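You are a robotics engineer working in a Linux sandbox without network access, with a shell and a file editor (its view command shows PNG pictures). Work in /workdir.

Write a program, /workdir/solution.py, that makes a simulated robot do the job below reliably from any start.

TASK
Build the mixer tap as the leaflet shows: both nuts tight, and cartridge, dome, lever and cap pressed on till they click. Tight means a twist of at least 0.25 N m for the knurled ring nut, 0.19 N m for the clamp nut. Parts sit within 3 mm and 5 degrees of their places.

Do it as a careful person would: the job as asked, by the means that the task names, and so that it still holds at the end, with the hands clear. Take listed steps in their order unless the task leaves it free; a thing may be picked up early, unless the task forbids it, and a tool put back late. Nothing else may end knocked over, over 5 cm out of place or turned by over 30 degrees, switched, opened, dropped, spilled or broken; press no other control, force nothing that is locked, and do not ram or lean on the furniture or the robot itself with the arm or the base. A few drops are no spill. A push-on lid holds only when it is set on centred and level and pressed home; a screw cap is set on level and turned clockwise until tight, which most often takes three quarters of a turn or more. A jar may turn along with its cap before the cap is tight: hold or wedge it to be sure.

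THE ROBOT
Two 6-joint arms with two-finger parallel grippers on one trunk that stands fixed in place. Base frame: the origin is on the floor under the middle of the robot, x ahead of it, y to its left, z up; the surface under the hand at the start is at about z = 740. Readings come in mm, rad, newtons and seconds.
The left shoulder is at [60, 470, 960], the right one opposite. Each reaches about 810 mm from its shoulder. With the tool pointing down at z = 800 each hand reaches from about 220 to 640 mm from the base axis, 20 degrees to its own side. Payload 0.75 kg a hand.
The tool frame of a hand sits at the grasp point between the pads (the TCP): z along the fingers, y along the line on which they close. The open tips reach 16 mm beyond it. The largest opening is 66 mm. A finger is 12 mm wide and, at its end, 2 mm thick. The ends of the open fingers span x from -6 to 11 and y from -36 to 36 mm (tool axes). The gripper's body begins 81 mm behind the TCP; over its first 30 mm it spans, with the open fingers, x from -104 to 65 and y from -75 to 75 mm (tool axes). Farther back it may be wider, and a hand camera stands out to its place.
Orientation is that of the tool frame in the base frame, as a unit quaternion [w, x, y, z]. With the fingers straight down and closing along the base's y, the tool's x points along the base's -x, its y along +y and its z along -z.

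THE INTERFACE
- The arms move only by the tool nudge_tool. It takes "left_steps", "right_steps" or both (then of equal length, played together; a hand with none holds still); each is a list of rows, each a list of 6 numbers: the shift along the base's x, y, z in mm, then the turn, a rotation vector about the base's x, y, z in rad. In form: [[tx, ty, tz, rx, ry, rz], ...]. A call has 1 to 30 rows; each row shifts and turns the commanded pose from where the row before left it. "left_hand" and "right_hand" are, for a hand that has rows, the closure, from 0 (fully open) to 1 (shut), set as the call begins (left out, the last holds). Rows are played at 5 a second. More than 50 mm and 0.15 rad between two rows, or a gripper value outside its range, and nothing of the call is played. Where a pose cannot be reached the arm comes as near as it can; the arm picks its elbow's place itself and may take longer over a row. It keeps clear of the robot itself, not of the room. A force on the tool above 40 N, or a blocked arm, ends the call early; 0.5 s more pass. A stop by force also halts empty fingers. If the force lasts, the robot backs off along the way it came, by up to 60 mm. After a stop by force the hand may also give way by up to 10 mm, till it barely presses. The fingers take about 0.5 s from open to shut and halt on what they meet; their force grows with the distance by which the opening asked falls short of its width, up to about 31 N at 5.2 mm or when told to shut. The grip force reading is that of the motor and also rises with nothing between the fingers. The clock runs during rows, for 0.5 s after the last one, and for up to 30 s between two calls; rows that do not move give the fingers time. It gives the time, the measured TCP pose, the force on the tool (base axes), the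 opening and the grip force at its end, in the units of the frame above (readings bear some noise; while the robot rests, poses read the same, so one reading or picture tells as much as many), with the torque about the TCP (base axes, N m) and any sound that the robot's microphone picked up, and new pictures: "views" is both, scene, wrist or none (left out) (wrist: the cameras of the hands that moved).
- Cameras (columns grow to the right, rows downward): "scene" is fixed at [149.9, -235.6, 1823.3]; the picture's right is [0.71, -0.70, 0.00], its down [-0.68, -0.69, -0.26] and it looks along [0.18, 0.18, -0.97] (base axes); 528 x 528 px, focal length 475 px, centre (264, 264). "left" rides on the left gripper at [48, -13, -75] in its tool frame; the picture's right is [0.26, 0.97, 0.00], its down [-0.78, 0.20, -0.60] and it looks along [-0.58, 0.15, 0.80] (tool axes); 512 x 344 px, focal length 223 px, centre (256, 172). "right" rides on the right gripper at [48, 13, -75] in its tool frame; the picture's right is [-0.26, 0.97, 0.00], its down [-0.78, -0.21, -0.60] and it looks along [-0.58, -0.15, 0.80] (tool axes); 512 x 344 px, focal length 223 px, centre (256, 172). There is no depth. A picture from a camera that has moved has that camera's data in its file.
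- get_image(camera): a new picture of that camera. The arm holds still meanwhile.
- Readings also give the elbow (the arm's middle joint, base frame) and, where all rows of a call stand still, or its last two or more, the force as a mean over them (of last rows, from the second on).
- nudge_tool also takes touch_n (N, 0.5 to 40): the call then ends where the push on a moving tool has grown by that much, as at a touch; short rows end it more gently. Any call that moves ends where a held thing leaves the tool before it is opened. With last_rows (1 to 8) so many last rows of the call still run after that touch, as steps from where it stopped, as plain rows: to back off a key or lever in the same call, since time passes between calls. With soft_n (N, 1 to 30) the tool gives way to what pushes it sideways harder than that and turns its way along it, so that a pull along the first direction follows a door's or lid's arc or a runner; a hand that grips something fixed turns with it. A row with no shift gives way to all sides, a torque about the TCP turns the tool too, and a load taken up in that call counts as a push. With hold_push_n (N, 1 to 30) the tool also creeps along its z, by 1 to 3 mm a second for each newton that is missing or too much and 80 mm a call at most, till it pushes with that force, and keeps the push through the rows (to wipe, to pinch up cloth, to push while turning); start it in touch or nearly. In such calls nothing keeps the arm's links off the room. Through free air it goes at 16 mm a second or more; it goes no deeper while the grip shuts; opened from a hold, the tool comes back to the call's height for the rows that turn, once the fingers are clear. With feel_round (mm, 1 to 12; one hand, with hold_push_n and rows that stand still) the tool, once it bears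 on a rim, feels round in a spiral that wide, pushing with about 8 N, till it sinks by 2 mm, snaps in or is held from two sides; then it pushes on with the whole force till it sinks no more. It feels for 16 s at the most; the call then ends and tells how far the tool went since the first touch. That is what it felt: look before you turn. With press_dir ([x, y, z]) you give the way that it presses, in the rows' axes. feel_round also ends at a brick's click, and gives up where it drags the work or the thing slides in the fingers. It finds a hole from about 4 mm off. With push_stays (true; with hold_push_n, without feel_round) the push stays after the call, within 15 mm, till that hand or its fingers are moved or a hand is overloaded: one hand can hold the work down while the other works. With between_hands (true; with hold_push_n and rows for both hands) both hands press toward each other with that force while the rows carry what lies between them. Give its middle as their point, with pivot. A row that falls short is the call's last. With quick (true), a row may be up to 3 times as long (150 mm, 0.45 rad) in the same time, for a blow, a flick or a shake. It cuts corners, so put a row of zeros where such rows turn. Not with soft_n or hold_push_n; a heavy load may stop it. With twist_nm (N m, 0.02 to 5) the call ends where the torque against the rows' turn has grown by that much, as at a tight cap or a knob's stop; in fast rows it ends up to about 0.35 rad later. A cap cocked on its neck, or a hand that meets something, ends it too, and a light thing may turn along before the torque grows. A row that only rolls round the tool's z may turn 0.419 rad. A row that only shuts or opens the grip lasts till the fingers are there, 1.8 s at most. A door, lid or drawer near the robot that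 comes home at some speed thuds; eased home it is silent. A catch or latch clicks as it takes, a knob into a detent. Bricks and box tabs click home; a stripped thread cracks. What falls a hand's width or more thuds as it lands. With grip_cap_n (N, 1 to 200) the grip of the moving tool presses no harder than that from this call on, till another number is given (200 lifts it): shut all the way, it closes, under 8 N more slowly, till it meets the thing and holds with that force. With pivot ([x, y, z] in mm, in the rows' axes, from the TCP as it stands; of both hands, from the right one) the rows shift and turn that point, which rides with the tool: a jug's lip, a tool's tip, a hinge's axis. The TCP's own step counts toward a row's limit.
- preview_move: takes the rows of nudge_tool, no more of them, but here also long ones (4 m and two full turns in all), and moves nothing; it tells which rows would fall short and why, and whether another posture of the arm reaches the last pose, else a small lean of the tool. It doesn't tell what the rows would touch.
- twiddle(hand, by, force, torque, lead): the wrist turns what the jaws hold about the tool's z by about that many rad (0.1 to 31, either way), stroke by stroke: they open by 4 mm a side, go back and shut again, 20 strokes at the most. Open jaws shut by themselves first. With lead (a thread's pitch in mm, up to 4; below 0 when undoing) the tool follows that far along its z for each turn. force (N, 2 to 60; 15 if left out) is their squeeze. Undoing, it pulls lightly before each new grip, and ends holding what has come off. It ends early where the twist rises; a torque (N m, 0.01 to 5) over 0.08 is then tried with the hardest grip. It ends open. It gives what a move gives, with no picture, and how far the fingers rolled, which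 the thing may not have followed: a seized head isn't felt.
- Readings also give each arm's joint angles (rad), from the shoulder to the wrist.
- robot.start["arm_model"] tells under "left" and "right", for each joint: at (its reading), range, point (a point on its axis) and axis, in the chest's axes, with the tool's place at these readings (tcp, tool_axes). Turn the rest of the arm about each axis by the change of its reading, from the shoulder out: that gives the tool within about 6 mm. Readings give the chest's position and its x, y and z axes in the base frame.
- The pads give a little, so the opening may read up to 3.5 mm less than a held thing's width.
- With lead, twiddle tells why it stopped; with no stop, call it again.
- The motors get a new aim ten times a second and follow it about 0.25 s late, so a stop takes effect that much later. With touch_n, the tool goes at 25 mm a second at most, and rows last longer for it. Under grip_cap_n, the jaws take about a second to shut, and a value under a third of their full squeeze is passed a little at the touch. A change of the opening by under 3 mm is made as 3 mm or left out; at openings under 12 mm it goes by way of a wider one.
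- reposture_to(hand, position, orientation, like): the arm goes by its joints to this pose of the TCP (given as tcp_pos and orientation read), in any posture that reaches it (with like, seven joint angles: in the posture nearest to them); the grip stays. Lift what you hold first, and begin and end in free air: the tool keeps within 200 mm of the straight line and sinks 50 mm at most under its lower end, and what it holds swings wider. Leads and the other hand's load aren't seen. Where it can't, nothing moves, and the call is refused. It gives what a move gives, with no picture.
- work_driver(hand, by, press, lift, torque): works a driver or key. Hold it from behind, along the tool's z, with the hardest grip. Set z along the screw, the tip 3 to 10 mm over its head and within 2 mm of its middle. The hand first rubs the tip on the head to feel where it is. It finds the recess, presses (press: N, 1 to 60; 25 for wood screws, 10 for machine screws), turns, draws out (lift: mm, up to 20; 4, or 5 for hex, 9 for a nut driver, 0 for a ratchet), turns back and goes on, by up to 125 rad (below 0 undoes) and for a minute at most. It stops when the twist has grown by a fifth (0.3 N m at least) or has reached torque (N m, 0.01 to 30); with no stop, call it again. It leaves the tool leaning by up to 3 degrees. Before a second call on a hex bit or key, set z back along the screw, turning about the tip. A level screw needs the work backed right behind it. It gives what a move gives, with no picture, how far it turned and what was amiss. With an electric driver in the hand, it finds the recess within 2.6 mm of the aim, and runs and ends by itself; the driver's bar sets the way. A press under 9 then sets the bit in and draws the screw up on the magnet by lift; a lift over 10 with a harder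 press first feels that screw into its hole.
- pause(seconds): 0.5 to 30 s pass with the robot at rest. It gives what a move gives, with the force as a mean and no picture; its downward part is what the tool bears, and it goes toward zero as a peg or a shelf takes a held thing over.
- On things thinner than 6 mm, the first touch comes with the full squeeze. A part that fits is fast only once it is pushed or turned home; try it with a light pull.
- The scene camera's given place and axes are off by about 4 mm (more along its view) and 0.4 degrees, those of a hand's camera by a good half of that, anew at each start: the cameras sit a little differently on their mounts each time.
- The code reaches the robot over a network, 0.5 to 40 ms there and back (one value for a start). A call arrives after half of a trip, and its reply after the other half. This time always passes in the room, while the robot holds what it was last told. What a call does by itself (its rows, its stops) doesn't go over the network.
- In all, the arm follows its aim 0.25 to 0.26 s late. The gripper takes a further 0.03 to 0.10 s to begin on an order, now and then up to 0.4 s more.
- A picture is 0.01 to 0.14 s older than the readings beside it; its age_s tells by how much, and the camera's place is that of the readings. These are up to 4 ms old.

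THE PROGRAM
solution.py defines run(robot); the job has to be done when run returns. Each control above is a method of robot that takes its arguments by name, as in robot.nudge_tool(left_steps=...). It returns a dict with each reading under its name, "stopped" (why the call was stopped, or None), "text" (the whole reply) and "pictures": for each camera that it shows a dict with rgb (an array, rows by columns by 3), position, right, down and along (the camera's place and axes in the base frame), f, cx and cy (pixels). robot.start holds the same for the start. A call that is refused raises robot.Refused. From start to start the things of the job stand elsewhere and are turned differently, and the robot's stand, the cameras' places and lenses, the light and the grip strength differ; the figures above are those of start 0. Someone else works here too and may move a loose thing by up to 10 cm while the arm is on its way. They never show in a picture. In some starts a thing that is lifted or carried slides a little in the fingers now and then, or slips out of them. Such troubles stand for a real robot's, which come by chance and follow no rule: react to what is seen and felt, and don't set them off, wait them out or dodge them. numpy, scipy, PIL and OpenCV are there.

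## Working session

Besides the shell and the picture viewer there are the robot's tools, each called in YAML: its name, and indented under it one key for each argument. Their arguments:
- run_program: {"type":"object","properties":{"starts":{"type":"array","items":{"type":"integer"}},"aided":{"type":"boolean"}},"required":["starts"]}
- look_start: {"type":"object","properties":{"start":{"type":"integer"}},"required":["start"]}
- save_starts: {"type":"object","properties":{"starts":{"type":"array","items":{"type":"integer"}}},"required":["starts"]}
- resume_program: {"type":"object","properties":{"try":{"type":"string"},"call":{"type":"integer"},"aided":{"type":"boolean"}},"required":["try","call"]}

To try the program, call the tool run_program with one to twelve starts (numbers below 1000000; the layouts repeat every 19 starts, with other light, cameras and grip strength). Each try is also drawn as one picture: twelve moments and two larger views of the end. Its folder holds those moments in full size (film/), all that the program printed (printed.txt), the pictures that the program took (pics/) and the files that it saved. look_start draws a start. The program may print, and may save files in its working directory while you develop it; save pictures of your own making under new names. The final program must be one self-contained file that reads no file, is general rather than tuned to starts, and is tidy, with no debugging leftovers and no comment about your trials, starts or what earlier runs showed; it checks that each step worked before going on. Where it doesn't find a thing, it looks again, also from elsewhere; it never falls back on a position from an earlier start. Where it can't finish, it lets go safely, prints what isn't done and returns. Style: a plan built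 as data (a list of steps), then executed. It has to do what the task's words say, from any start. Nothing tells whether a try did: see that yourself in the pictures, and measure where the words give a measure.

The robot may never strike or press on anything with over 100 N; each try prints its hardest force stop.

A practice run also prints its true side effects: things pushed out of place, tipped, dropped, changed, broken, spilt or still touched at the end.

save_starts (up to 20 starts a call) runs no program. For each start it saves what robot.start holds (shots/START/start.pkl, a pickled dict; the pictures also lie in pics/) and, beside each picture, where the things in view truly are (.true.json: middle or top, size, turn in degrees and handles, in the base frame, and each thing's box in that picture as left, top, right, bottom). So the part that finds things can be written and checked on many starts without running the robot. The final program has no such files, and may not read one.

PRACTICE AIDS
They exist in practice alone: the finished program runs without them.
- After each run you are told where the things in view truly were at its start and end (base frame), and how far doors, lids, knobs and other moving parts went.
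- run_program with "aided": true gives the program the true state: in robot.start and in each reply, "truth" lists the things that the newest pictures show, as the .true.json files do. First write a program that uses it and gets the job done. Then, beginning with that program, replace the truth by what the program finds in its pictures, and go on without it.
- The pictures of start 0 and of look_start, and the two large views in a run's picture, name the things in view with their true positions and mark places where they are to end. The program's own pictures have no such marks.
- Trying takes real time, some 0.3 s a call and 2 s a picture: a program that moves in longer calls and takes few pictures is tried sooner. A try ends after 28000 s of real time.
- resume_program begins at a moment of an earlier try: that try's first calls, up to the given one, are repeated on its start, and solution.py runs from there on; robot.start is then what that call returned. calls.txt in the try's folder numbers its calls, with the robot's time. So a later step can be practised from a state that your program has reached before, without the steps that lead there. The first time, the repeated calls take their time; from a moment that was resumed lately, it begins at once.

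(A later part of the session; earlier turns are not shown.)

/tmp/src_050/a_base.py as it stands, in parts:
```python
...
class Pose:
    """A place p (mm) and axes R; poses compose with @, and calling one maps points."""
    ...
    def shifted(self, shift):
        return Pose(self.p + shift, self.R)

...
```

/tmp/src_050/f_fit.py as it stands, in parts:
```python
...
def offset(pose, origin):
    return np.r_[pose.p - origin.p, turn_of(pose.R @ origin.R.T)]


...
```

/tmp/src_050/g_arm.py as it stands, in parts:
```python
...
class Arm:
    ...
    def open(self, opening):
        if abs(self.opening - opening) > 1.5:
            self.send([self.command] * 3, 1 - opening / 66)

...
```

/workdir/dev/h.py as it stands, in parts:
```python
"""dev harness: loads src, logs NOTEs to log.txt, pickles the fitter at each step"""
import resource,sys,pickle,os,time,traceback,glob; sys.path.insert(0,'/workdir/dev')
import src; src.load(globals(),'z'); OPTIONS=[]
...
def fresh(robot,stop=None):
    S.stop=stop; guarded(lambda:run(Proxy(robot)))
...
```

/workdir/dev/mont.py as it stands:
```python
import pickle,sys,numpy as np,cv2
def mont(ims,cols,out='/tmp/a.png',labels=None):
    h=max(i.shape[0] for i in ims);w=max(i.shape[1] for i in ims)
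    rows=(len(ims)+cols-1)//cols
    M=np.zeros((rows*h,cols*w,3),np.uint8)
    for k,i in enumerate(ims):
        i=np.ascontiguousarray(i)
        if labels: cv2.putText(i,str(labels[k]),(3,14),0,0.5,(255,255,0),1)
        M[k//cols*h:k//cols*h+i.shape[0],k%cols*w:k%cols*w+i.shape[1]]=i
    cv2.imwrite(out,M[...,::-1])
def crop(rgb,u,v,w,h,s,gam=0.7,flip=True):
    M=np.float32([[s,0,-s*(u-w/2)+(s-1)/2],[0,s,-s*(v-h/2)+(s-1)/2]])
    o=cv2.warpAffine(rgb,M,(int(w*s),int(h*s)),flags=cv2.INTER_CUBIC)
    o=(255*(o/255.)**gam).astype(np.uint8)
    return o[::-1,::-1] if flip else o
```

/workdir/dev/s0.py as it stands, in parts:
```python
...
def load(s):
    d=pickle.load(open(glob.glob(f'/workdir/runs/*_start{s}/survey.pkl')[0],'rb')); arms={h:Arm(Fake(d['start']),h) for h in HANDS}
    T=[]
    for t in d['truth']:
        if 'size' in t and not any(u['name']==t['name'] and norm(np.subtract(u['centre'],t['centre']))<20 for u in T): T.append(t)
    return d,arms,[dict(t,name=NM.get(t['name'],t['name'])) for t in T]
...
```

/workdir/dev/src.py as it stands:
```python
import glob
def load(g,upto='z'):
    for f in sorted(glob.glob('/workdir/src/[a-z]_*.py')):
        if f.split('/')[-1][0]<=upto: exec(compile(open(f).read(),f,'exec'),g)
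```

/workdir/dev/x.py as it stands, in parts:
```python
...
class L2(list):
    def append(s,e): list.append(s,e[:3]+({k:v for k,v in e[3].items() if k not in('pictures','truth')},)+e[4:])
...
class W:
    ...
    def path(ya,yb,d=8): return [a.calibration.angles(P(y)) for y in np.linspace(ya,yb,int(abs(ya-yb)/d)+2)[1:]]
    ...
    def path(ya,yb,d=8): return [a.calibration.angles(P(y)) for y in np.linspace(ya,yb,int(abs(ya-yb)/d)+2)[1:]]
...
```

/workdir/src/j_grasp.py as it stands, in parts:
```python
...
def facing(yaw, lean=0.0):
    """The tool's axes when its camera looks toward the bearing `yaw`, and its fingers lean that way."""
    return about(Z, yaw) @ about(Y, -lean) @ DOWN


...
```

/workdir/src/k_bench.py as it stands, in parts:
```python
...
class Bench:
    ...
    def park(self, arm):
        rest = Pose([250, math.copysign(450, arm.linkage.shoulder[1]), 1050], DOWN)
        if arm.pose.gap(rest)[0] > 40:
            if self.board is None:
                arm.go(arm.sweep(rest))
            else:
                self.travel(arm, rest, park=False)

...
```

View /workdir/runs/054_start212/film.png

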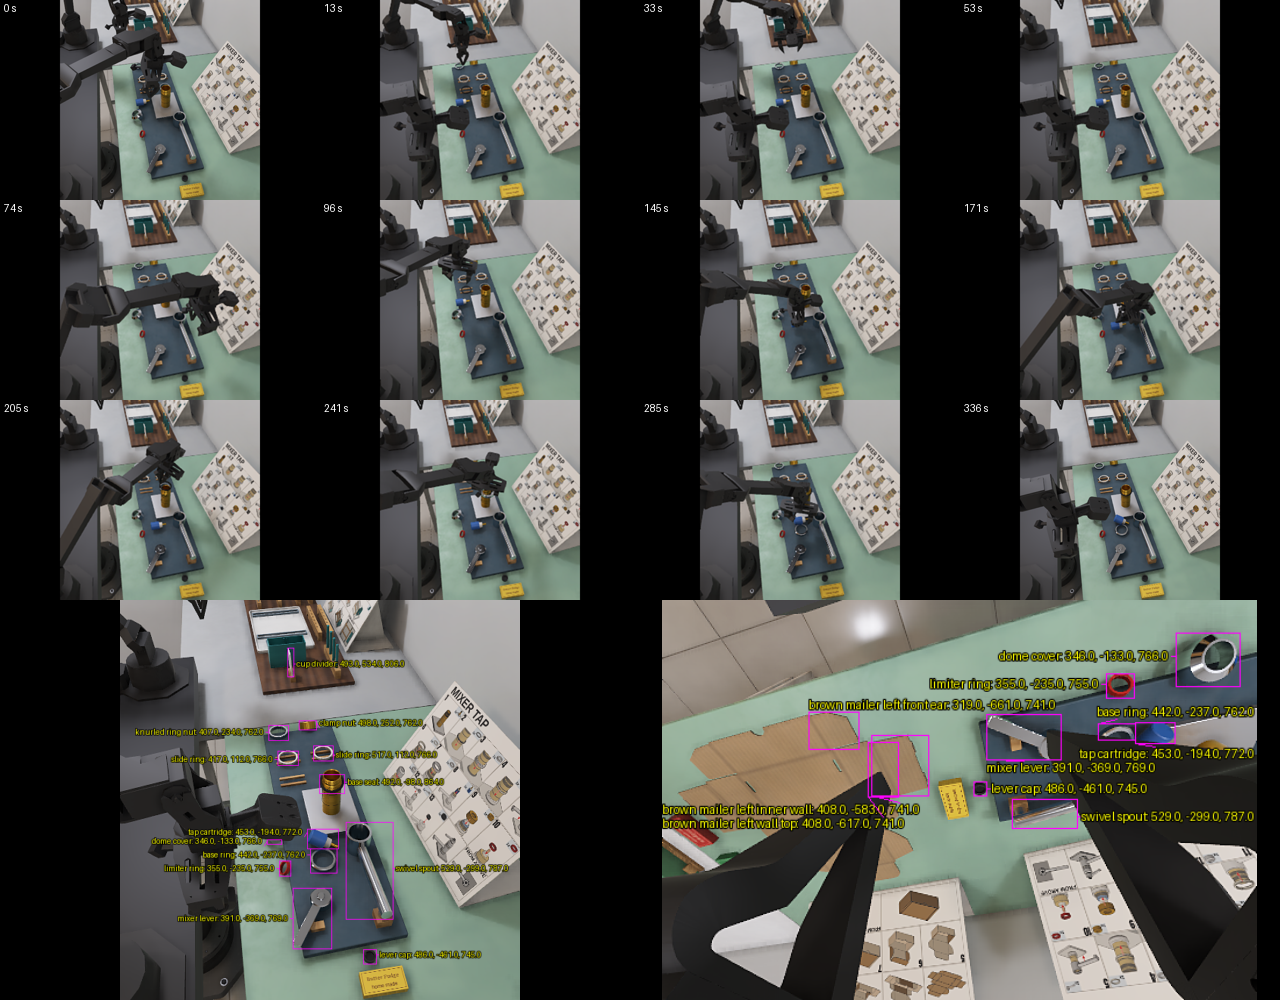

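View /workdir/runs/054_start218/film.png

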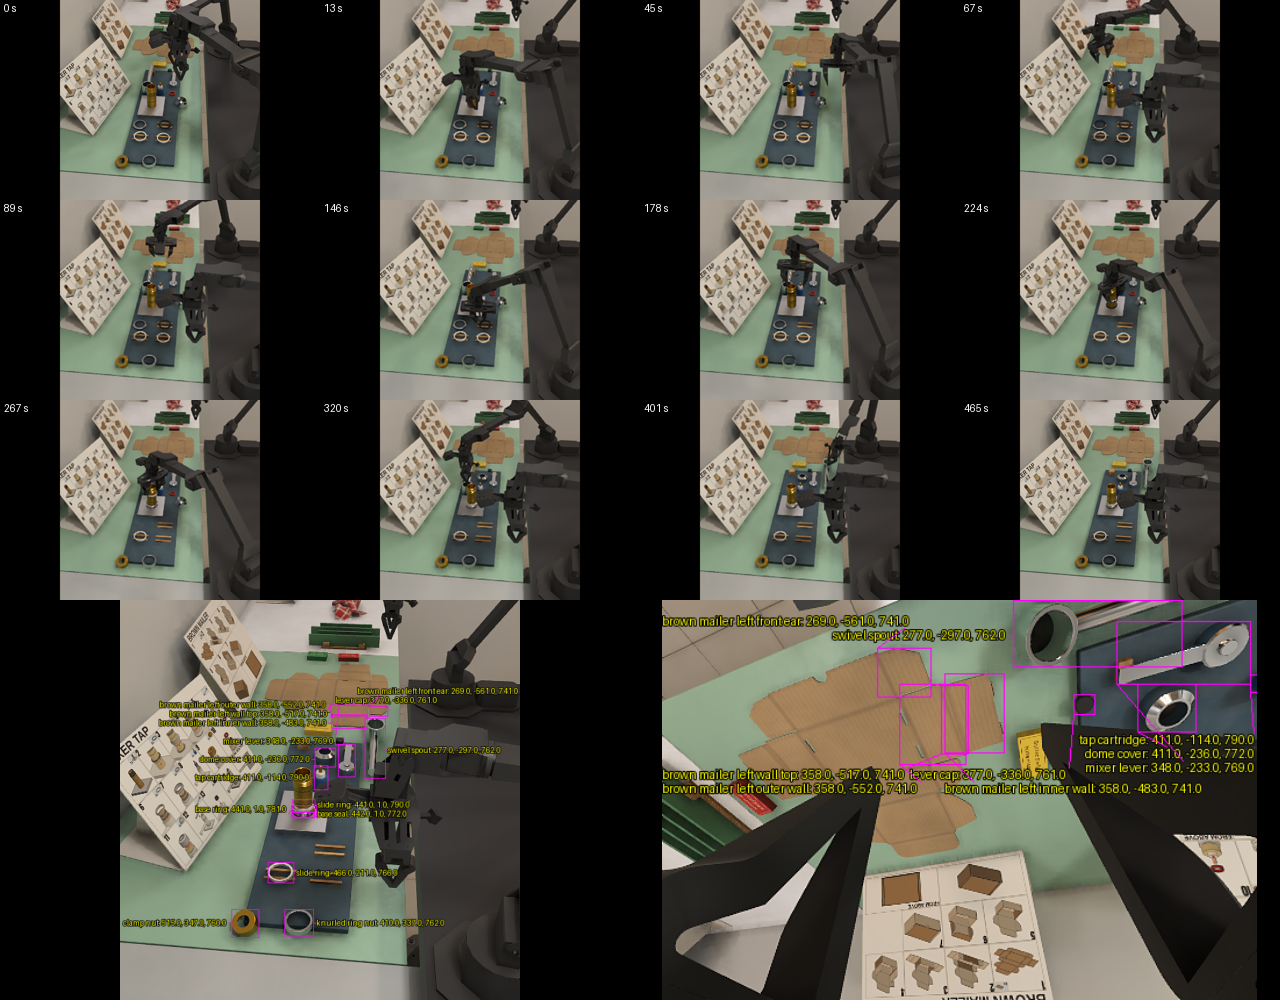

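```bash
cd /workdir; for s in 212 218; do ls runs/054_start$s/pics | grep png | tr '\n' ' ' | sed 's/.png//g'; echo; done; cat runs/054_start212/pics/$(ls runs/054_start212/pics | grep json | tail -1)
```

```text
000_left 000_right 000_scene 004_scene 007_left 009_left 012_left 014_left 017_left 020_left 022_left 025_left 027_left 030_left 034_right 037_right 039_right 042_right 044_right 047_right 050_right 052_right 055_right 057_right 060_right 063_right 074_right 082_right 084_right 101_right 112_right 124_right 126_right 128_right 139_right 144_right 150_right 155_right 161_right 170_right 173_right 175_right 177_right 179_right 182_right 193_right 
000_left 000_right 000_scene 004_scene 007_left 009_left 012_left 014_left 017_left 019_left 022_left 024_left 027_left 029_left 032_left 036_right 039_right 041_right 044_right 047_right 049_right 052_right 054_right 057_right 059_right 062_right 066_left 077_left 090_left 092_left 094_left 104_left 126_left 135_left 156_right 167_right 173_right 176_right 186_right 192_right 194_right 212_right 230_right 248_right 262_right 279_right 
{"position": [389.7, -235.8, 895.4], "right": [-0.1037, 0.9946, -0.0047], "down": [0.769, 0.0832, 0.6338], "along": [0.6308, 0.0621, -0.7736], "f": 222.9, "cx": 256.0, "cy": 172.0, "age_s": 0.035}
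```

```bash
cd /workdir; cat > dev/p.py <<'E'
"""p.py run n n n: montage of a try's own pictures -> /tmp/a.png"""
import sys,glob,cv2,json; sys.path.insert(0,'/workdir/dev')
from mont import mont
run=glob.glob('/workdir/runs/'+sys.argv[1].replace('_','_start'))[0]; ims,lab=[],[]
for n in sys.argv[2:]:
    f=glob.glob('%s/pics/%03d_*.png'%(run,int(n)))[0]; ims.append(cv2.resize(cv2.imread(f)[::-1,::-1,::-1],(384,258),interpolation=cv2.INTER_AREA)); lab.append('%s %s'%(n,[round(x) for x in json.load(open(f[:-3]+'json'))['position']]))
mont(ims,4,labels=lab)
E
python3 dev/p.py 054_212 63 74 82 84 101 112 124 126 128 139 144 150 155 161 170 173 175 177 179 182; cp /tmp/a.png /tmp/b.png; python3 dev/p.py 054_218 156 167 173 176 186 192 194 212 230 248 262 279
```

```text
(no output)
```

View /tmp/b.png

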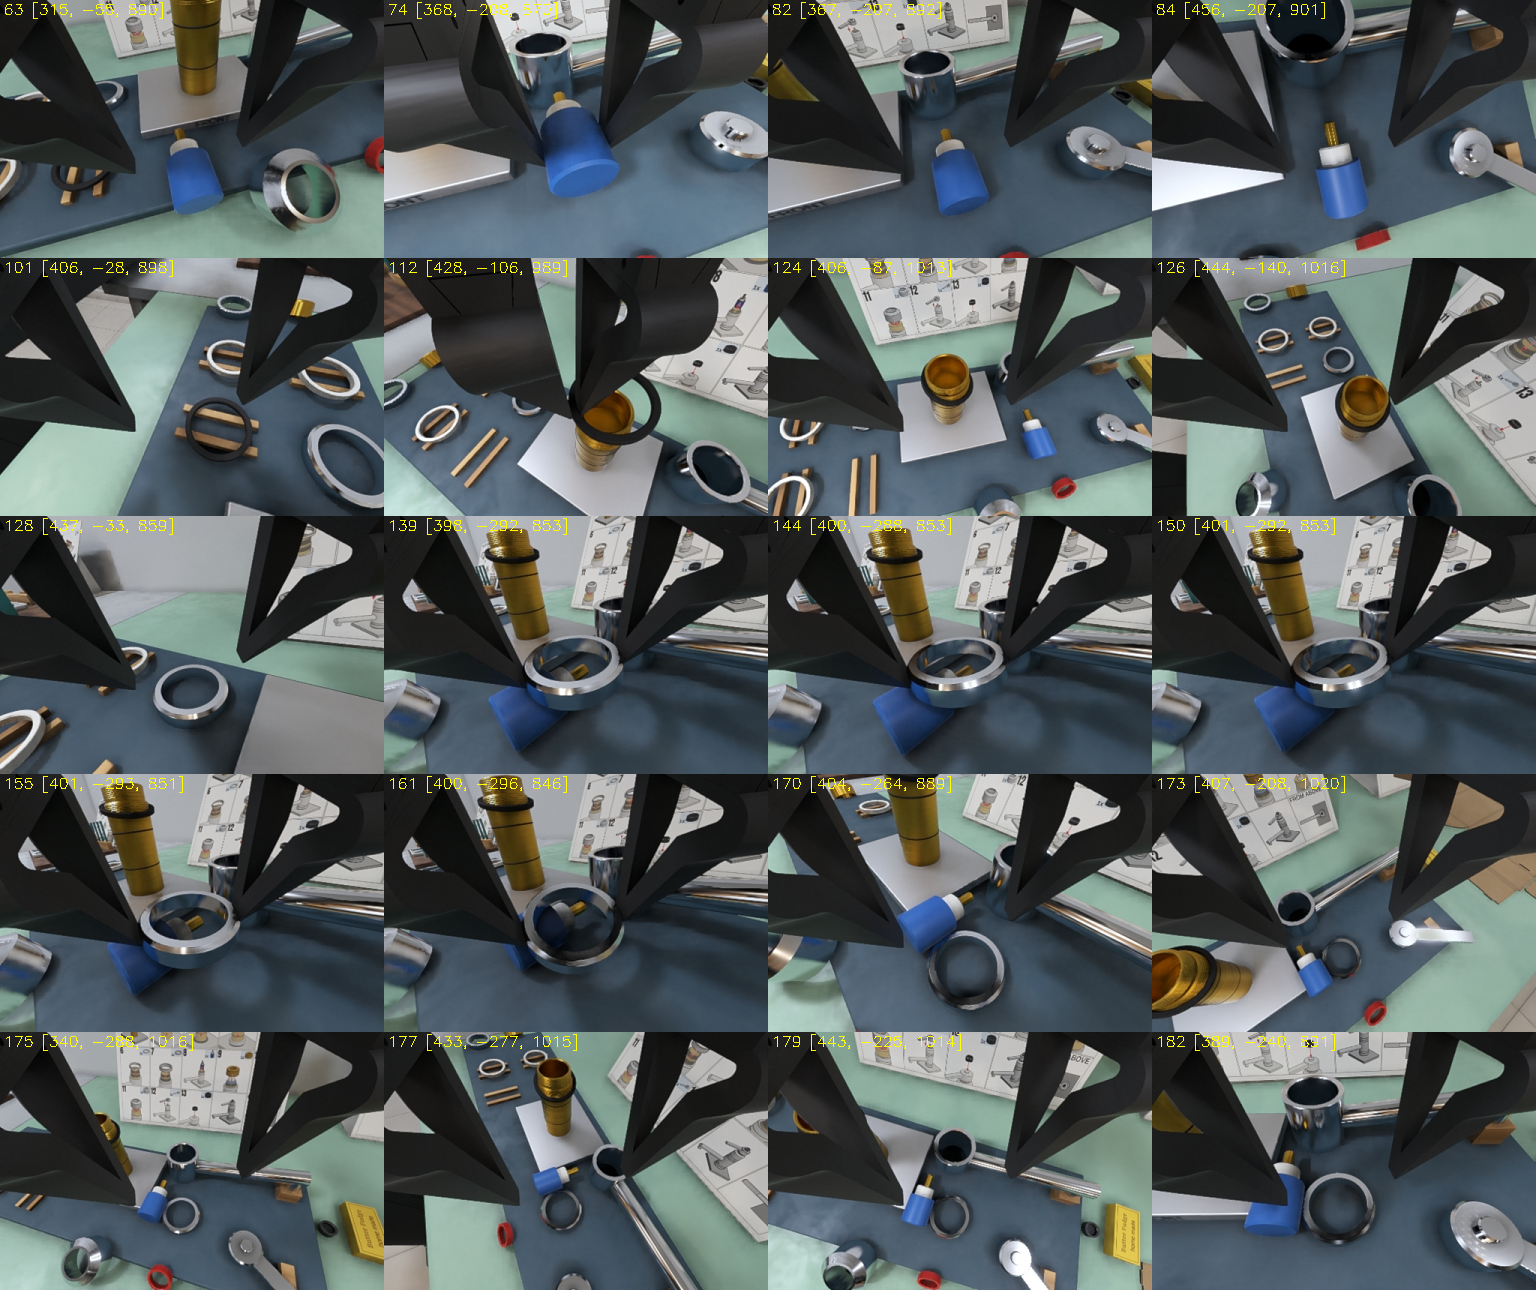

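View /tmp/a.png

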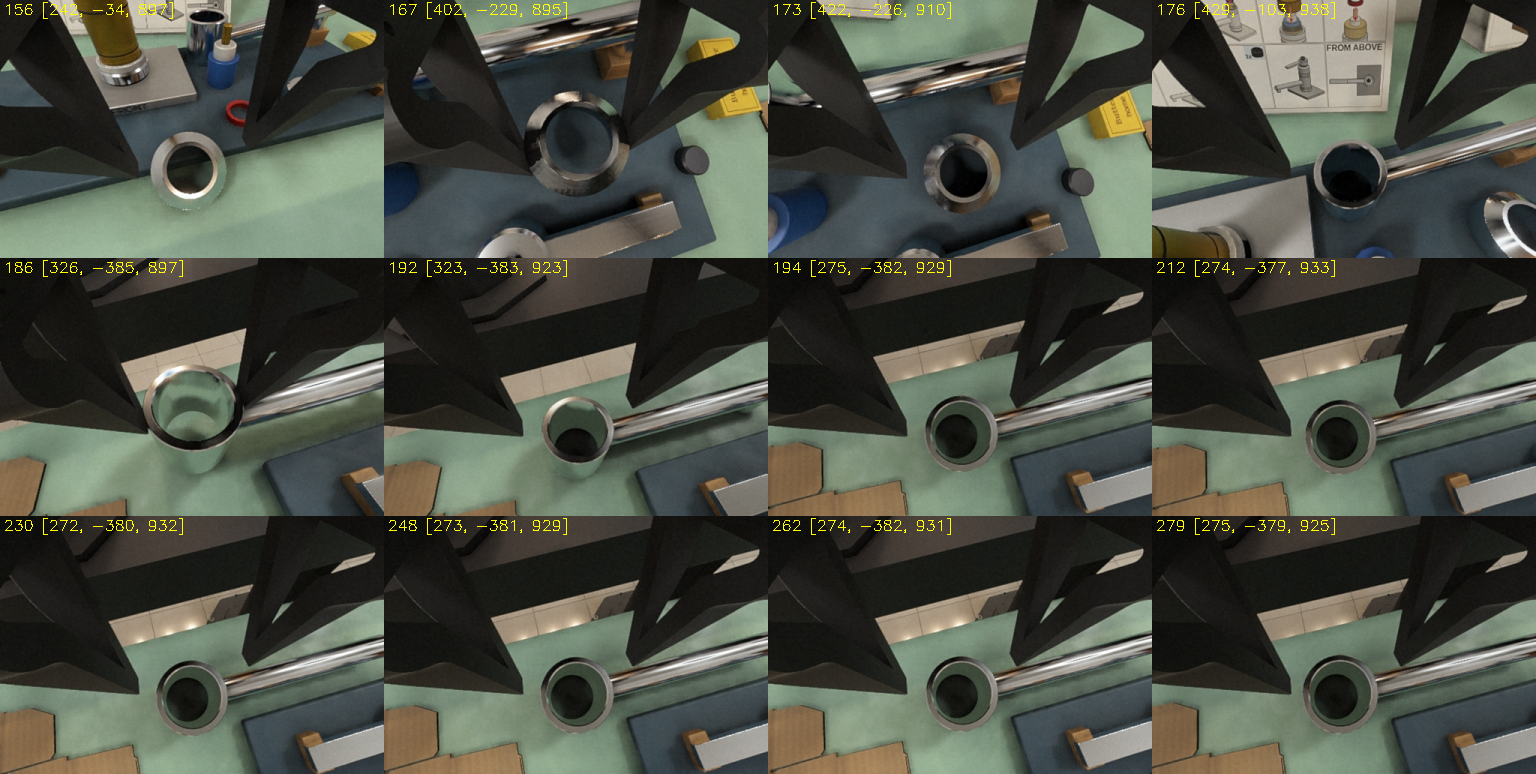

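```bash
cd /workdir; cp solution.py /tmp/solution_054.py; cp -r src /tmp/src_054; cat > solution.py <<'E'
import sys; sys.path.insert(0,'/workdir/dev')
import h
def run(robot): h.ATTEMPTS=2; h.fresh(robot,7)
E
```

```text
(no output)
```

run_program:
  starts: [218]
  aided: true

```text
start 218: the program ran to its end; ended at 458 s after 224 calls; force stops 0; side effects: none; picture: runs/055_start218/film.png
truly, at the start (base frame, mm): base seal middle [366.0, 126.0, 765.0], turned -90.0 degrees; base ring middle [479.0, 137.0, 762.0], turned 172.0 degrees; slide ring middle [366.0, 211.0, 766.0], turned -90.0 degrees; swivel spout middle [478.0, -200.0, 787.0], turned 0.0 degrees; slide ring middle [466.0, 211.0, 766.0], turned -90.0 degrees; limiter ring middle [348.0, -114.0, 760.0], turned -90.0 degrees; knurled ring nut middle [410.0, 337.0, 762.0], turned 41.0 degrees; tap cartridge middle [411.0, -114.0, 790.0], turned -90.0 degrees; clamp nut middle [515.0, 347.0, 760.0], turned 75.0 degrees; dome cover middle [297.0, -43.0, 767.0], turned -118.0 degrees; mixer lever middle [348.0, -233.0, 769.0], turned 0.0 degrees; lever cap middle [377.0, -336.0, 761.0], turned 123.0 degrees; tap body middle [441.0, 1.0, 820.0], turned -90.0 degrees; tap parts board middle [416.0, 1.0, 760.0], turned -90.0 degrees; leaflet middle [726.0, -19.0, 873.0], turned -103.0 degrees; fudge box middle [446.0, -412.0, 749.0], turned -3.0 degrees
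truly, at the end (base frame, mm): base ring middle [439.0, 4.0, 781.0], turned 172.0 degrees; slide ring middle [439.0, 3.0, 790.0], turned -59.0 degrees; swivel spout middle [353.0, 3.0, 823.0], turned -90.0 degrees; slide ring middle [464.0, 213.0, 766.0], turned -90.0 degrees; limiter ring middle [346.0, -112.0, 760.0], turned -90.0 degrees; knurled ring nut middle [408.0, 339.0, 762.0], turned 41.0 degrees; tap cartridge middle [409.0, -112.0, 790.0], turned -90.0 degrees; clamp nut middle [514.0, 349.0, 760.0], turned 72.0 degrees; dome cover middle [408.0, -239.0, 772.0], turned -120.0 degrees; mixer lever middle [346.0, -231.0, 769.0], turned 0.0 degrees; lever cap middle [375.0, -334.0, 761.0], turned 123.0 degrees; tap body middle [439.0, 3.0, 820.0], turned -90.0 degrees; tap parts board middle [414.0, 3.0, 760.0], turned -90.0 degrees; leaflet middle [726.0, -19.0, 873.0], turned -103.0 degrees
truly, parts that move: brown mailer left front ear turns from 90 (shut) to 0 (open) degrees: -0 at the start, -0 to -0 on the way, -0 at the end; brown mailer left inner wall turns from 90 (shut) to 0 (open) degrees: 0 at the start, 0 to 0 on the way, 0 at the end; brown mailer left wall top turns from 90 (shut) to 0 (open) degrees: 0 at the start, 0 to 0 on the way, 0 at the end; brown mailer left outer wall turns from 90 (shut) to 0 (open) degrees: -0 at the start, -0 to -0 on the way, -0 at the end
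fit the spout: the right hand does not get to its place
stopped as asked
clock 458 cpu 45 calls 224 rss 360
```

```bash
cd /workdir; sed -n '/make room/,$p' runs/055_start218/log.txt | cut -c1-200; tail -50 runs/055_start218/trace.txt | cut -c1-330 | head -32
```

```text
306.5 STEP make room for the spout (5) cpu 40 calls 136
306.5 pick right dome (0 -25 0) [292.1 -37.9 768.3] tilt 27.45 slant 2.45 
318.4 see dome 0.69 [-2.4 1.5 0.4] [-0.1 0.3 -0.1] #13 T[295.0 -42.0 767.0] t27 y-118
323.7 at [-0.5 -0.2 -0.7] [-1.0 -1.6 1.2] 
327.3 set down dome [404.4 -232.4 756.0] tilt 0.00 slant 25.00 
333.2 load dome 54.20 0.73 [-0.3 -0.1 -1.2] [0.1 -0.3 0.5] #14 T[412.0 -237.0 797.0] t0 y-121
336.3 down [-0.2 -1.0 1.1] [0.8 0.7 7.1] 
341.1 see dome 0.81 [0.1 -0.1 0.1] [-0.0 0.0 0.0] #15 T[408.0 -239.0 772.0] t0 y-120
341.1 STEP fit the spout (6) cpu 42 calls 153
341.1 pick right spout (0 0 270) [474.9 -168.4 788.8] tilt 1.32 slant 1.32 
345.3 see spout 0.64 [-0.7 2.9 -0.0] [0.9 -1.5 0.4] #16 T[476.0 -198.0 787.0] t0 y0
352.2 at [-0.1 -0.9 -0.9] [-5.8 -3.1 1.1] 
356.1 set down spout [272.0 -379.9 743.3] tilt 6.88 slant 6.88 
370.1 load spout 55.80 0.46 [-0.9 0.2 3.8] [-0.1 -0.5 0.6] #17 T[280.0 -301.0 782.0] t8 y178
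374.0 down [-0.6 -0.2 -0.5] [-5.5 -2.5 9.3] 
378.9 see spout 0.52 [1.2 0.7 -0.0] [-0.0 0.0 -0.2] #18 T[277.0 -297.0 762.0] t8 y179
378.9 pick right spout (0 -20 270) [271.5 -316.1 768.9] tilt 6.88 slant 20.31 
382.1 see spout 0.46 [0.6 -0.2 -0.0] [-0.0 0.0 -0.1] #19 T[277.0 -297.0 762.0] t8 y179
391.9 TROUBLE the right hand does not get to its place 
395.6 pick right spout (0 -20 270) [272.2 -316.3 768.9] tilt 6.89 slant 20.31 
398.1 see spout 0.44 [0.1 -0.1 -0.0] [-0.0 -0.0 -0.1] #20 T[277.0 -297.0 762.0] t8 y179
410.8 at [-1.3 0.9 4.2] [-3.5 -1.7 3.3] 
430.5    jump [1.9 0.7 -0.5 2.3 2.7 -2.2] [-13.3 -11.4 -5.6] 
431.2 load spout 55.80 0.46 [-0.9 0.5 -0.7] [-0.4 -0.8 0.2] #21 T[383.0 -3.0 925.0] t4 y-95
431.2 body 0.63 plate 46.96 [-2.4 2.5 0.0] 0.29 #22 T[439.0 3.0 820.0] t0 y-90
434.5 over right (0 -20 270) 20.61 [-0.3 -0.2 135.0 -0.6 -0.2] 
436.0 lower [-3.1 1.0 122.0 -0.4 0.4] [15.0 16.2 -0.8] 
437.5 lower [-1.5 0.6 110.3 0.0 0.0] [13.4 13.3 -0.6] 
439.1 lower [-1.3 -0.7 97.0 -0.0 -0.0] [3.4 2.4 1.2] 
440.6 lower [-1.1 -1.4 85.5 -0.0 0.1] [2.4 2.7 2.0] 
442.1 lower [-0.7 -1.1 74.9 0.2 -0.1] [2.3 1.7 2.4] 
443.6 lower [-0.6 -0.6 62.3 0.1 0.1] [-6.0 -6.5 -0.6] 
445.1 lower [-0.7 -0.5 49.1 0.0 0.0] [4.4 2.5 1.2] 
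446.6 lower [-0.6 0.6 41.6 0.3 0.1] [3.9 0.5 6.2] 
447.8 lower [0.2 1.4 40.7 0.5 0.1] [7.6 3.1 10.4] 
453.0 wiggle 9 [-0.3 0.3 40.4 -0.0 0.3] [-6.6 -7.2 7.8] 
458.5 STOP (7)
378.9 r look<set_down<prepare n1 [273.4 -365.7 847.6] sp340  lead [0.0 -1.5 -1.3 0.4 1.6 -0.8] off [-0.2 0.4 -3.2] F[0.8 0.4 -6.3] w66 
381.3 r follow<go<travel n9 [254.6 -368.4 844.4] sp413 miss [0.1 -0.8 1.5] dq [-0.2 -0.5 0.1 0.1 0.2 -0.4] lead [0.3 -1.2 -0.5 0.9 1.0 -1.0] off [-0.2 0.4 -3.2] F[4.9 4.0 -1.7] w66 
382.1 r look<pick<bring n1 [254.5 -368.4 844.3] sp413  lead [0.2 -1.2 -0.5 1.0 1.0 -1.1] off [-0.3 0.2 -3.0] F[4.9 3.6 -1.0] w66 
383.7 r follow<go<approach n7 [261.6 -370.6 819.0] sp414 miss [-3.4 0.5 4.3] dq [0.8 -1.3 -0.2 3.2 2.0 -3.0] lead [-0.8 1.2 -0.1 -1.3 -1.0 1.0] off [-0.3 0.2 -3.0] F[-0.3 1.7 4.9] w66 
384.6 r follow<settle<approach n2 [261.4 -370.7 818.9] sp414 miss [-2.1 -0.0 2.5] dq [0.0 -1.0 0.0 2.2 0.6 -2.7] lead [-0.9 1.8 -0.1 -2.8 -1.1 2.9] off [-0.4 0.6 -0.9] F[-0.2 0.1 2.8] w66 
385.5 r follow<settle<approach n2 [262.9 -371.3 817.3] sp414 miss [-0.6 -0.6 0.9] dq [0.0 -0.3 0.1 0.4 0.3 0.3] lead [-0.9 1.5 -0.2 -1.9 -1.0 1.1] off [-0.5 0.7 -0.1] F[1.8 1.3 2.6] w66 
386.4 r follow<settle<approach n2 [263.1 -371.1 814.3] sp414 miss [-1.6 -0.3 -0.4] dq [-0.0 -0.1 -0.0 1.3 0.2 -1.2] lead [-0.9 1.3 -0.2 -2.9 -0.9 2.4] off [-0.5 0.8 0.1] F[-0.7 1.4 5.1] w66 
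387.3 r follow<settle<approach n2 [263.6 -371.2 814.3] sp415 miss [-1.2 -0.3 -0.6] dq [0.0 0.0 0.0 0.5 0.1 -0.2] lead [-0.9 1.3 -0.2 -2.6 -0.9 1.9] off [-0.5 0.9 0.5] F[-0.6 -1.8 2.2] w66 
388.4 r follow<go<move n5 [263.9 -371.5 813.4] sp414 miss [-5.0 1.0 9.9] dq [2.1 -2.8 -0.2 5.0 3.7 -3.3] lead [-2.8 4.1 0.2 -7.4 -4.5 5.2] off [-0.5 0.9 0.6] F[-1.3 -0.6 3.8] w66 
389.4 r follow<settle<approach n2 [264.3 -371.0 813.3] sp415 miss [-2.9 1.2 7.5] dq [1.4 -2.2 0.1 2.7 2.2 -1.7] lead [-2.8 4.4 0.1 -7.1 -4.3 5.0] off [-0.8 1.4 1.7] F[-0.1 1.6 2.7] w66 
390.3 r follow<settle<approach n2 [264.2 -371.0 813.2] sp414 miss [-3.1 1.0 7.2] dq [1.3 -2.1 -0.0 3.1 2.3 -2.1] lead [-3.2 5.0 0.1 -8.5 -5.1 6.1] off [-0.9 1.5 2.4] F[0.5 2.0 2.2] w66 
391.2 r follow<settle<approach n2 [264.9 -370.4 812.9] sp415 miss [-2.3 1.6 6.7] dq [1.4 -1.9 0.1 1.8 2.0 -0.5] lead [-3.7 5.3 0.1 -8.2 -5.3 5.2] off [-1.1 1.7 3.1] F[-0.3 1.9 3.6] w66 
391.9 r follow<settle<approach n2 [264.9 -370.4 812.8] sp415 miss [-3.0 1.8 8.1] dq [1.7 -2.3 0.0 2.8 2.5 -1.3] lead [-4.3 6.3 0.1 -9.9 -6.4 6.4] off [-1.3 1.9 3.6] F[-0.2 0.3 4.2] w66 
392.8 l relax<recover<do n2 [247.6 448.2 1053.5] sp251  lead [0.7 0.0 -0.5 -0.1 -0.2 0.7] off [-0.8 -1.2 -0.8] F[-1.5 0.3 -2.4] w66 
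393.7 r relax<recover<do n2 [263.7 -370.4 819.2] sp415  lead [-3.9 5.4 -0.1 -8.8 -6.4 5.7] off [-1.5 2.0 4.2] F[1.8 0.9 -7.5] w66 
395.6 r follow<recover<do n7 [272.7 -374.4 877.8] sp394 miss [9.0 -4.0 13.6] dq [-0.1 -1.8 -1.0 -2.8 2.4 2.9] lead [-3.8 4.3 0.6 -2.5 -6.8 -0.1] off [-1.5 2.0 4.2] F[0.5 -0.5 -7.4] w66 
397.4 r follow<go<travel n6 [252.3 -367.1 848.2] sp410 miss [-2.9 0.7 5.3] dq [1.2 -1.4 -0.3 1.0 2.2 0.1] lead [-3.8 5.9 1.1 -3.8 -7.6 1.1] off [-3.1 2.1 5.5] F[1.2 2.0 4.1] w66 
398.1 r look<pick<bring n1 [252.2 -367.2 848.1] sp410  lead [-3.8 5.9 1.1 -3.8 -7.5 1.1] off [-4.0 2.2 6.4] F[0.3 1.7 3.5] w66 
400.3 r follow<go<approach n8 [257.6 -369.2 821.6] sp416 miss [-7.6 2.1 6.9] dq [1.6 -2.6 0.3 4.6 2.3 -3.7] lead [-4.8 7.6 0.4 -9.9 -8.1 6.7] off [-4.0 2.2 6.4] F[-0.7 0.5 4.7] w66 
401.2 r follow<settle<approach n2 [258.4 -369.4 821.8] sp416 miss [-3.4 1.0 4.5] dq [0.9 -1.4 -0.1 2.7 1.7 -1.6] lead [-4.6 7.4 0.4 -11.0 -8.1 7.5] off [-4.8 2.5 8.3] F[-1.9 -0.9 3.3] w66 
402.1 r follow<settle<approach n2 [260.8 -369.8 819.7] sp416 miss [-1.7 0.7 2.6] dq [0.3 -0.9 0.0 1.6 0.7 -1.0] lead [-4.4 7.4 0.4 -11.3 -7.6 7.9] off [-4.9 2.6 8.9] F[0.5 3.4 2.6] w66 
403.1 r follow<settle<approach n2 [262.1 -370.8 819.7] sp416 miss [-0.9 -0.4 2.9] dq [-0.2 -1.0 0.1 1.8 0.5 -1.6] lead [-4.2 7.6 0.3 -12.1 -7.4 9.1] off [-5.0 2.7 9.4] F[-0.7 1.9 3.5] w66 
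404.0 r follow<settle<approach n2 [261.9 -370.9 819.6] sp416 miss [-2.1 0.0 3.7] dq [0.0 -1.4 0.0 2.8 0.8 -2.4] lead [-4.2 8.2 0.2 -14.0 -7.6 10.8] off [-5.1 2.7 9.7] F[-0.6 2.2 4.3] w66 
404.9 r follow<settle<approach n2 [263.5 -371.3 818.9] sp417 miss [-0.4 -0.3 3.0] dq [-0.0 -1.0 0.1 1.0 0.4 -0.4] lead [-4.2 8.2 0.0 -13.1 -7.3 9.8] off [-5.1 2.7 10.1] F[0.8 2.1 3.9] w66 
405.8 r follow<settle<approach n2 [263.4 -371.3 817.7] sp417 miss [-1.3 -0.2 3.2] dq [0.0 -1.0 -0.1 2.5 0.9 -1.8] lead [-4.2 8.3 0.1 -15.0 -7.6 11.5] off [-5.2 2.8 10.5] F[-0.6 -0.7 4.6] w66 
407.1 r follow<go<move n5 [262.3 -371.3 808.0] sp417 miss [-6.8 1.3 4.5] dq [1.1 -2.0 0.4 4.7 1.4 -3.8] lead [-5.0 9.4 -0.7 -19.5 -8.0 15.6] off [-5.2 2.9 10.8] F[-3.2 -2.2 3.5] w66 
408.0 r follow<settle<approach n2 [263.2 -370.5 808.5] sp416 miss [-2.3 1.5 2.9] dq [0.6 -0.9 -0.2 2.9 1.1 -2.1] lead [-4.8 8.8 -0.5 -19.6 -8.0 15.7] off [-5.1 3.4 12.0] F[-1.7 -3.9 -2.6] w66 
408.9 r follow<settle<approach n2 [265.6 -370.5 809.0] sp416 miss [-0.7 1.2 3.4] dq [0.4 -1.0 0.0 1.5 0.6 -1.0] lead [-4.7 9.2 -0.6 -19.5 -7.7 15.6] off [-5.0 3.6 12.4] F[-2.6 -0.6 3.4] w66 
409.9 r follow<settle<approach n2 [267.6 -370.8 809.5] sp416 miss [0.4 0.6 3.3] dq [-0.1 -1.0 0.0 1.2 0.3 -0.8] lead [-4.6 9.3 -0.7 -19.7 -7.3 15.8] off [-5.0 3.7 12.8] F[-2.5 -4.0 1.9] w66 
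410.8 r follow<settle<approach n2 [267.7 -371.7 807.7] sp416 miss [-0.6 0.3 2.5] dq [0.0 -0.8 -0.1 2.0 0.5 -1.9] lead [-4.6 9.1 -0.6 -20.9 -7.3 17.5] off [-5.0 3.8 13.2] F[-3.5 -1.7 3.3] w66 
412.5 r shut<pick<bring n5 [269.3 -371.3 807.9] sp416  lead [-4.6 9.1 -0.6 -19.5 -7.1 16.1] off [-5.0 4.0 13.6] F[-1.0 0.8 1.6] w56 
414.2 r follow<go<move n6 [275.5 -373.7 838.8] sp410 miss [6.2 -2.5 6.9] dq [0.1 -1.2 0.0 -3.7 0.9 3.7] lead [-4.7 7.1 -0.3 -10.6 -8.2 7.4] off [-5.0 4.0 13.6] F[1.8 -0.3 -10.2] w56 
```

```bash
cd /workdir; cat > solution.py <<'E'
import sys; sys.path.insert(0,'/workdir/dev')
from h import *
def run(robot):
    b=Bench(robot)
    for a in b.arms: b.park(a)
    a=b.arms[1]
    f=pickle.load(open('/workdir/runs/055_start218/m6.pkl','rb')); print(f.arms[1].calibration.values[6:9])
    for p,yaw,lean in (((268,-372,800),0,20),((268,-372,800),180,-20),((268,-372,830),180,-20)):
        goal=Pose(p,facing(yaw,lean)); hi=goal.shifted([30,0,150])
        rows=[offset(hi,a.read).tolist(),offset(goal,hi).tolist()]
        r=robot.preview_move(right_steps=rows); print({k:v for k,v in r.items() if k not in('pictures',) and not k.startswith(('left','right','chest'))})
E
```

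```text
(no output)
```

run_program:
  starts: [218]
  aided: true

```text
start 218: the program ran to its end; ended at 7 s after 5 calls; force stops 0; side effects: none; picture: runs/056_start218/film.png
truly, at the start (base frame, mm): base seal middle [366.0, 126.0, 765.0], turned -90.0 degrees; base ring middle [479.0, 137.0, 762.0], turned 172.0 degrees; slide ring middle [366.0, 211.0, 766.0], turned -90.0 degrees; swivel spout middle [478.0, -200.0, 787.0], turned 0.0 degrees; slide ring middle [466.0, 211.0, 766.0], turned -90.0 degrees; limiter ring middle [348.0, -114.0, 760.0], turned -90.0 degrees; knurled ring nut middle [410.0, 337.0, 762.0], turned 41.0 degrees; tap cartridge middle [411.0, -114.0, 790.0], turned -90.0 degrees; clamp nut middle [515.0, 347.0, 760.0], turned 75.0 degrees; dome cover middle [297.0, -43.0, 767.0], turned -118.0 degrees; mixer lever middle [348.0, -233.0, 769.0], turned 0.0 degrees; lever cap middle [377.0, -336.0, 761.0], turned 123.0 degrees; tap body middle [441.0, 1.0, 820.0], turned -90.0 degrees; tap parts board middle [416.0, 1.0, 760.0], turned -90.0 degrees; leaflet middle [726.0, -19.0, 873.0], turned -103.0 degrees; fudge box middle [446.0, -412.0, 749.0], turned -3.0 degrees
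truly, at the end (base frame, mm): base seal middle [366.0, 126.0, 765.0], turned -90.0 degrees; base ring middle [479.0, 137.0, 762.0], turned 172.0 degrees; slide ring middle [366.0, 211.0, 766.0], turned -90.0 degrees; swivel spout middle [478.0, -200.0, 787.0], turned 0.0 degrees; slide ring middle [466.0, 211.0, 766.0], turned -90.0 degrees; limiter ring middle [348.0, -114.0, 760.0], turned -90.0 degrees; knurled ring nut middle [410.0, 337.0, 762.0], turned 41.0 degrees; tap cartridge middle [411.0, -114.0, 790.0], turned -90.0 degrees; clamp nut middle [515.0, 347.0, 760.0], turned 75.0 degrees; dome cover middle [297.0, -43.0, 767.0], turned -118.0 degrees; mixer lever middle [348.0, -233.0, 769.0], turned 0.0 degrees; lever cap middle [377.0, -336.0, 761.0], turned 123.0 degrees; brown mailer left front ear middle [269.0, -561.0, 741.0], turned to -0.0 degrees (shut 90.0, open 0.0); brown mailer left inner wall middle [358.0, -483.0, 741.0], turned to 0.0 degrees (shut 90.0, open 0.0); brown mailer left wall top middle [358.0, -517.0, 741.0], turned to 0.0 degrees (shut 90.0, open 0.0); brown mailer left outer wall middle [358.0, -552.0, 741.0], turned to -0.0 degrees (shut 90.0, open 0.0)
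truly, parts that move: brown mailer left front ear turns from 90 (shut) to 0 (open) degrees: -0 at the start, -0 to -0 on the way, -0 at the end; brown mailer left inner wall turns from 90 (shut) to 0 (open) degrees: 0 at the start, 0 to 0 on the way, 0 at the end; brown mailer left wall top turns from 90 (shut) to 0 (open) degrees: 0 at the start, 0 to 0 on the way, 0 at the end; brown mailer left outer wall turns from 90 (shut) to 0 (open) degrees: -0 at the start, -0 to -0 on the way, -0 at the end
entre': [366.0, 126.0, 765.0], 'size': [56.0, 56.0, 5.0], 'yaw': -90.0, 'tilt': 0, 'foot_top_z': [763.0, 768.0]}, {'name': 'base ring', 'centre': [479.0, 137.0, 762.0], 'size': [59.0, 59.0, 12.0], 'yaw': 172.0, 'tilt': 0, 'foot_top_z': [756.0, 768.0]}, {'name': 'slide ring', 'centre': [366.0, 211.0, 766.0], 'size': [55.0, 55.0, 7.0], 'yaw': -90.0, 'tilt': 0, 'foot_top_z': [763.0, 770.0]}, {'name': 'swivel spout', 'centre': [478.0, -200.0, 787.0], 'size': [56.0, 228.0, 62.0], 'yaw': 0.0, 'tilt': 0, 'foot_top_z': [756.0, 817.0]}, {'name': 'slide ring', 'centre': [466.0, 211.0, 766.0], 'size': [55.0, 55.0, 7.0], 'yaw': -90.0, 'tilt': 0, 'foot_top_z': [763.0, 770.0]}, {'name': 'limiter ring', 'centre': [348.0, -114.0, 760.0], 'size': [32.0, 32.0, 8.0], 'yaw': -90.0, 'tilt': 0, 'foot_top_z': [756.0, 764.0]}, {'name': 'knurled ring nut', 'centre': [410.0, 337.0, 762.0], 'size': [56.0, 56.0, 12.0], 'yaw': 41.0, 'tilt': 0, 'foot_top_z': [756.0, 768.0]}, {'name': 'tap cartridge', 'centre': [411.0, -114.0, 790.0], 'size': [35.0, 35.0, 69.0], 'yaw': -90.0, 'tilt': 0, 'foot_top_z': [756.0, 825.0]}, {'name': 'clamp nut', 'centre': [515.0, 347.0, 760.0], 'size': [49.0, 49.0, 21.0], 'yaw': 75.0, 'tilt': 25, 'foot_top_z': [738.0, 782.0]}, {'name': 'dome cover', 'centre': [297.0, -43.0, 767.0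], 'size': [56.0, 56.0, 32.0], 'yaw': -118.0, 'tilt': 27, 'foot_top_z': [735.0, 799.0]}, {'name': 'mixer lever', 'centre': [348.0, -233.0, 769.0], 'size': [44.0, 132.0, 27.0], 'yaw': 0.0, 'tilt': 0, 'foot_top_z': [756.0, 783.0]}, {'name': 'lever cap', 'centre': [377.0, -336.0, 761.0], 'size': [24.0, 24.0, 11.0], 'yaw': 123.0, 'tilt': 0, 'foot_top_z': [756.0, 767.0]}, {'name': 'brown mailer left front ear', 'centre': [269.0, -561.0, 741.0], 'handles': [[273.0, -540.0, 741.0]], 'moves': 'turns', 'axis': [1.0, 0.0, 0.0], 'pivot': [267.0, -587.0, 741.0], 'now': -0.0, 'shut_open': [90.0, 0.0]}, {'name': 'brown mailer left inner wall', 'centre': [358.0, -483.0, 741.0], 'handles': [[358.0, -460.0, 741.0]], 'moves': 'turns', 'axis': [1.0, 0.0, 0.0], 'pivot': [358.0, -514.0, 741.0], 'now': 0.0, 'shut_open': [90.0, 0.0]}, {'name': 'brown mailer left wall top', 'centre': [358.0, -517.0, 741.0], 'moves': 'turns', 'axis': [1.0, 0.0, 0.0], 'pivot': [358.0, -521.0, 741.0], 'now': 0.0, 'shut_open': [90.0, 0.0]}, {'name': 'brown mailer left outer wall', 'centre': [358.0, -552.0, 741.0], 'moves': 'turns', 'axis': [1.0, 0.0, 0.0], 'pivot': [359.0, -584.0, 741.0], 'now': -0.0, 'shut_open': [90.0, 0.0]}]}
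```

```bash
cd /workdir; cut -c1-900 runs/056_start218/printed.txt | head -8
```

```text
[-2.9  7.6 -0.3]
{'stopped': None, 'text': 'every row is in reach', 'every row is in reach': '', 'truth': [{'name': 'base seal', 'centre': [366.0, 126.0, 765.0], 'size': [56.0, 56.0, 5.0], 'yaw': -90.0, 'tilt': 0, 'foot_top_z': [763.0, 768.0]}, {'name': 'base ring', 'centre': [479.0, 137.0, 762.0], 'size': [59.0, 59.0, 12.0], 'yaw': 172.0, 'tilt': 0, 'foot_top_z': [756.0, 768.0]}, {'name': 'slide ring', 'centre': [366.0, 211.0, 766.0], 'size': [55.0, 55.0, 7.0], 'yaw': -90.0, 'tilt': 0, 'foot_top_z': [763.0, 770.0]}, {'name': 'swivel spout', 'centre': [478.0, -200.0, 787.0], 'size': [56.0, 228.0, 62.0], 'yaw': 0.0, 'tilt': 0, 'foot_top_z': [756.0, 817.0]}, {'name': 'slide ring', 'centre': [466.0, 211.0, 766.0], 'size': [55.0, 55.0, 7.0], 'yaw': -90.0, 'tilt': 0, 'foot_top_z': [763.0, 770.0]}, {'name': 'limiter ring', 'centre': [348.0, -114.0, 760.0], 'size': [32.0, 32.0, 8.0], 'yaw': -90.0, 'tilt': 0, 'f
{'stopped': None, 'text': "right hand would fall short: row 2 (row 2: the arm would meet the robot's body; short by 24.0 mm and 0.0 rad; no clear posture reaches the last pose from here; it does with the tool turned by [-0.244, 0.0, -0.087] rad about the base axes)", 'truth': [{'name': 'base seal', 'centre': [366.0, 126.0, 765.0], 'size': [56.0, 56.0, 5.0], 'yaw': -90.0, 'tilt': 0, 'foot_top_z': [763.0, 768.0]}, {'name': 'base ring', 'centre': [479.0, 137.0, 762.0], 'size': [59.0, 59.0, 12.0], 'yaw': 172.0, 'tilt': 0, 'foot_top_z': [756.0, 768.0]}, {'name': 'slide ring', 'centre': [366.0, 211.0, 766.0], 'size': [55.0, 55.0, 7.0], 'yaw': -90.0, 'tilt': 0, 'foot_top_z': [763.0, 770.0]}, {'name': 'swivel spout', 'centre': [478.0, -200.0, 787.0], 'size': [56.0, 228.0, 62.0], 'yaw': 0.0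, 'tilt': 0, 'foot_top_z': [756.0, 817.0]}, {'name': 'slide ring', 'centre': [466.0, 211.0, 766.0], 'size': 
{'stopped': None, 'text': 'every row is in reach', 'every row is in reach': '', 'truth': [{'name': 'base seal', 'centre': [366.0, 126.0, 765.0], 'size': [56.0, 56.0, 5.0], 'yaw': -90.0, 'tilt': 0, 'foot_top_z': [763.0, 768.0]}, {'name': 'base ring', 'centre': [479.0, 137.0, 762.0], 'size': [59.0, 59.0, 12.0], 'yaw': 172.0, 'tilt': 0, 'foot_top_z': [756.0, 768.0]}, {'name': 'slide ring', 'centre': [366.0, 211.0, 766.0], 'size': [55.0, 55.0, 7.0], 'yaw': -90.0, 'tilt': 0, 'foot_top_z': [763.0, 770.0]}, {'name': 'swivel spout', 'centre': [478.0, -200.0, 787.0], 'size': [56.0, 228.0, 62.0], 'yaw': 0.0, 'tilt': 0, 'foot_top_z': [756.0, 817.0]}, {'name': 'slide ring', 'centre': [466.0, 211.0, 766.0], 'size': [55.0, 55.0, 7.0], 'yaw': -90.0, 'tilt': 0, 'foot_top_z': [763.0, 770.0]}, {'name': 'limiter ring', 'centre': [348.0, -114.0, 760.0], 'size': [32.0, 32.0, 8.0], 'yaw': -90.0, 'tilt': 0, 'f
```

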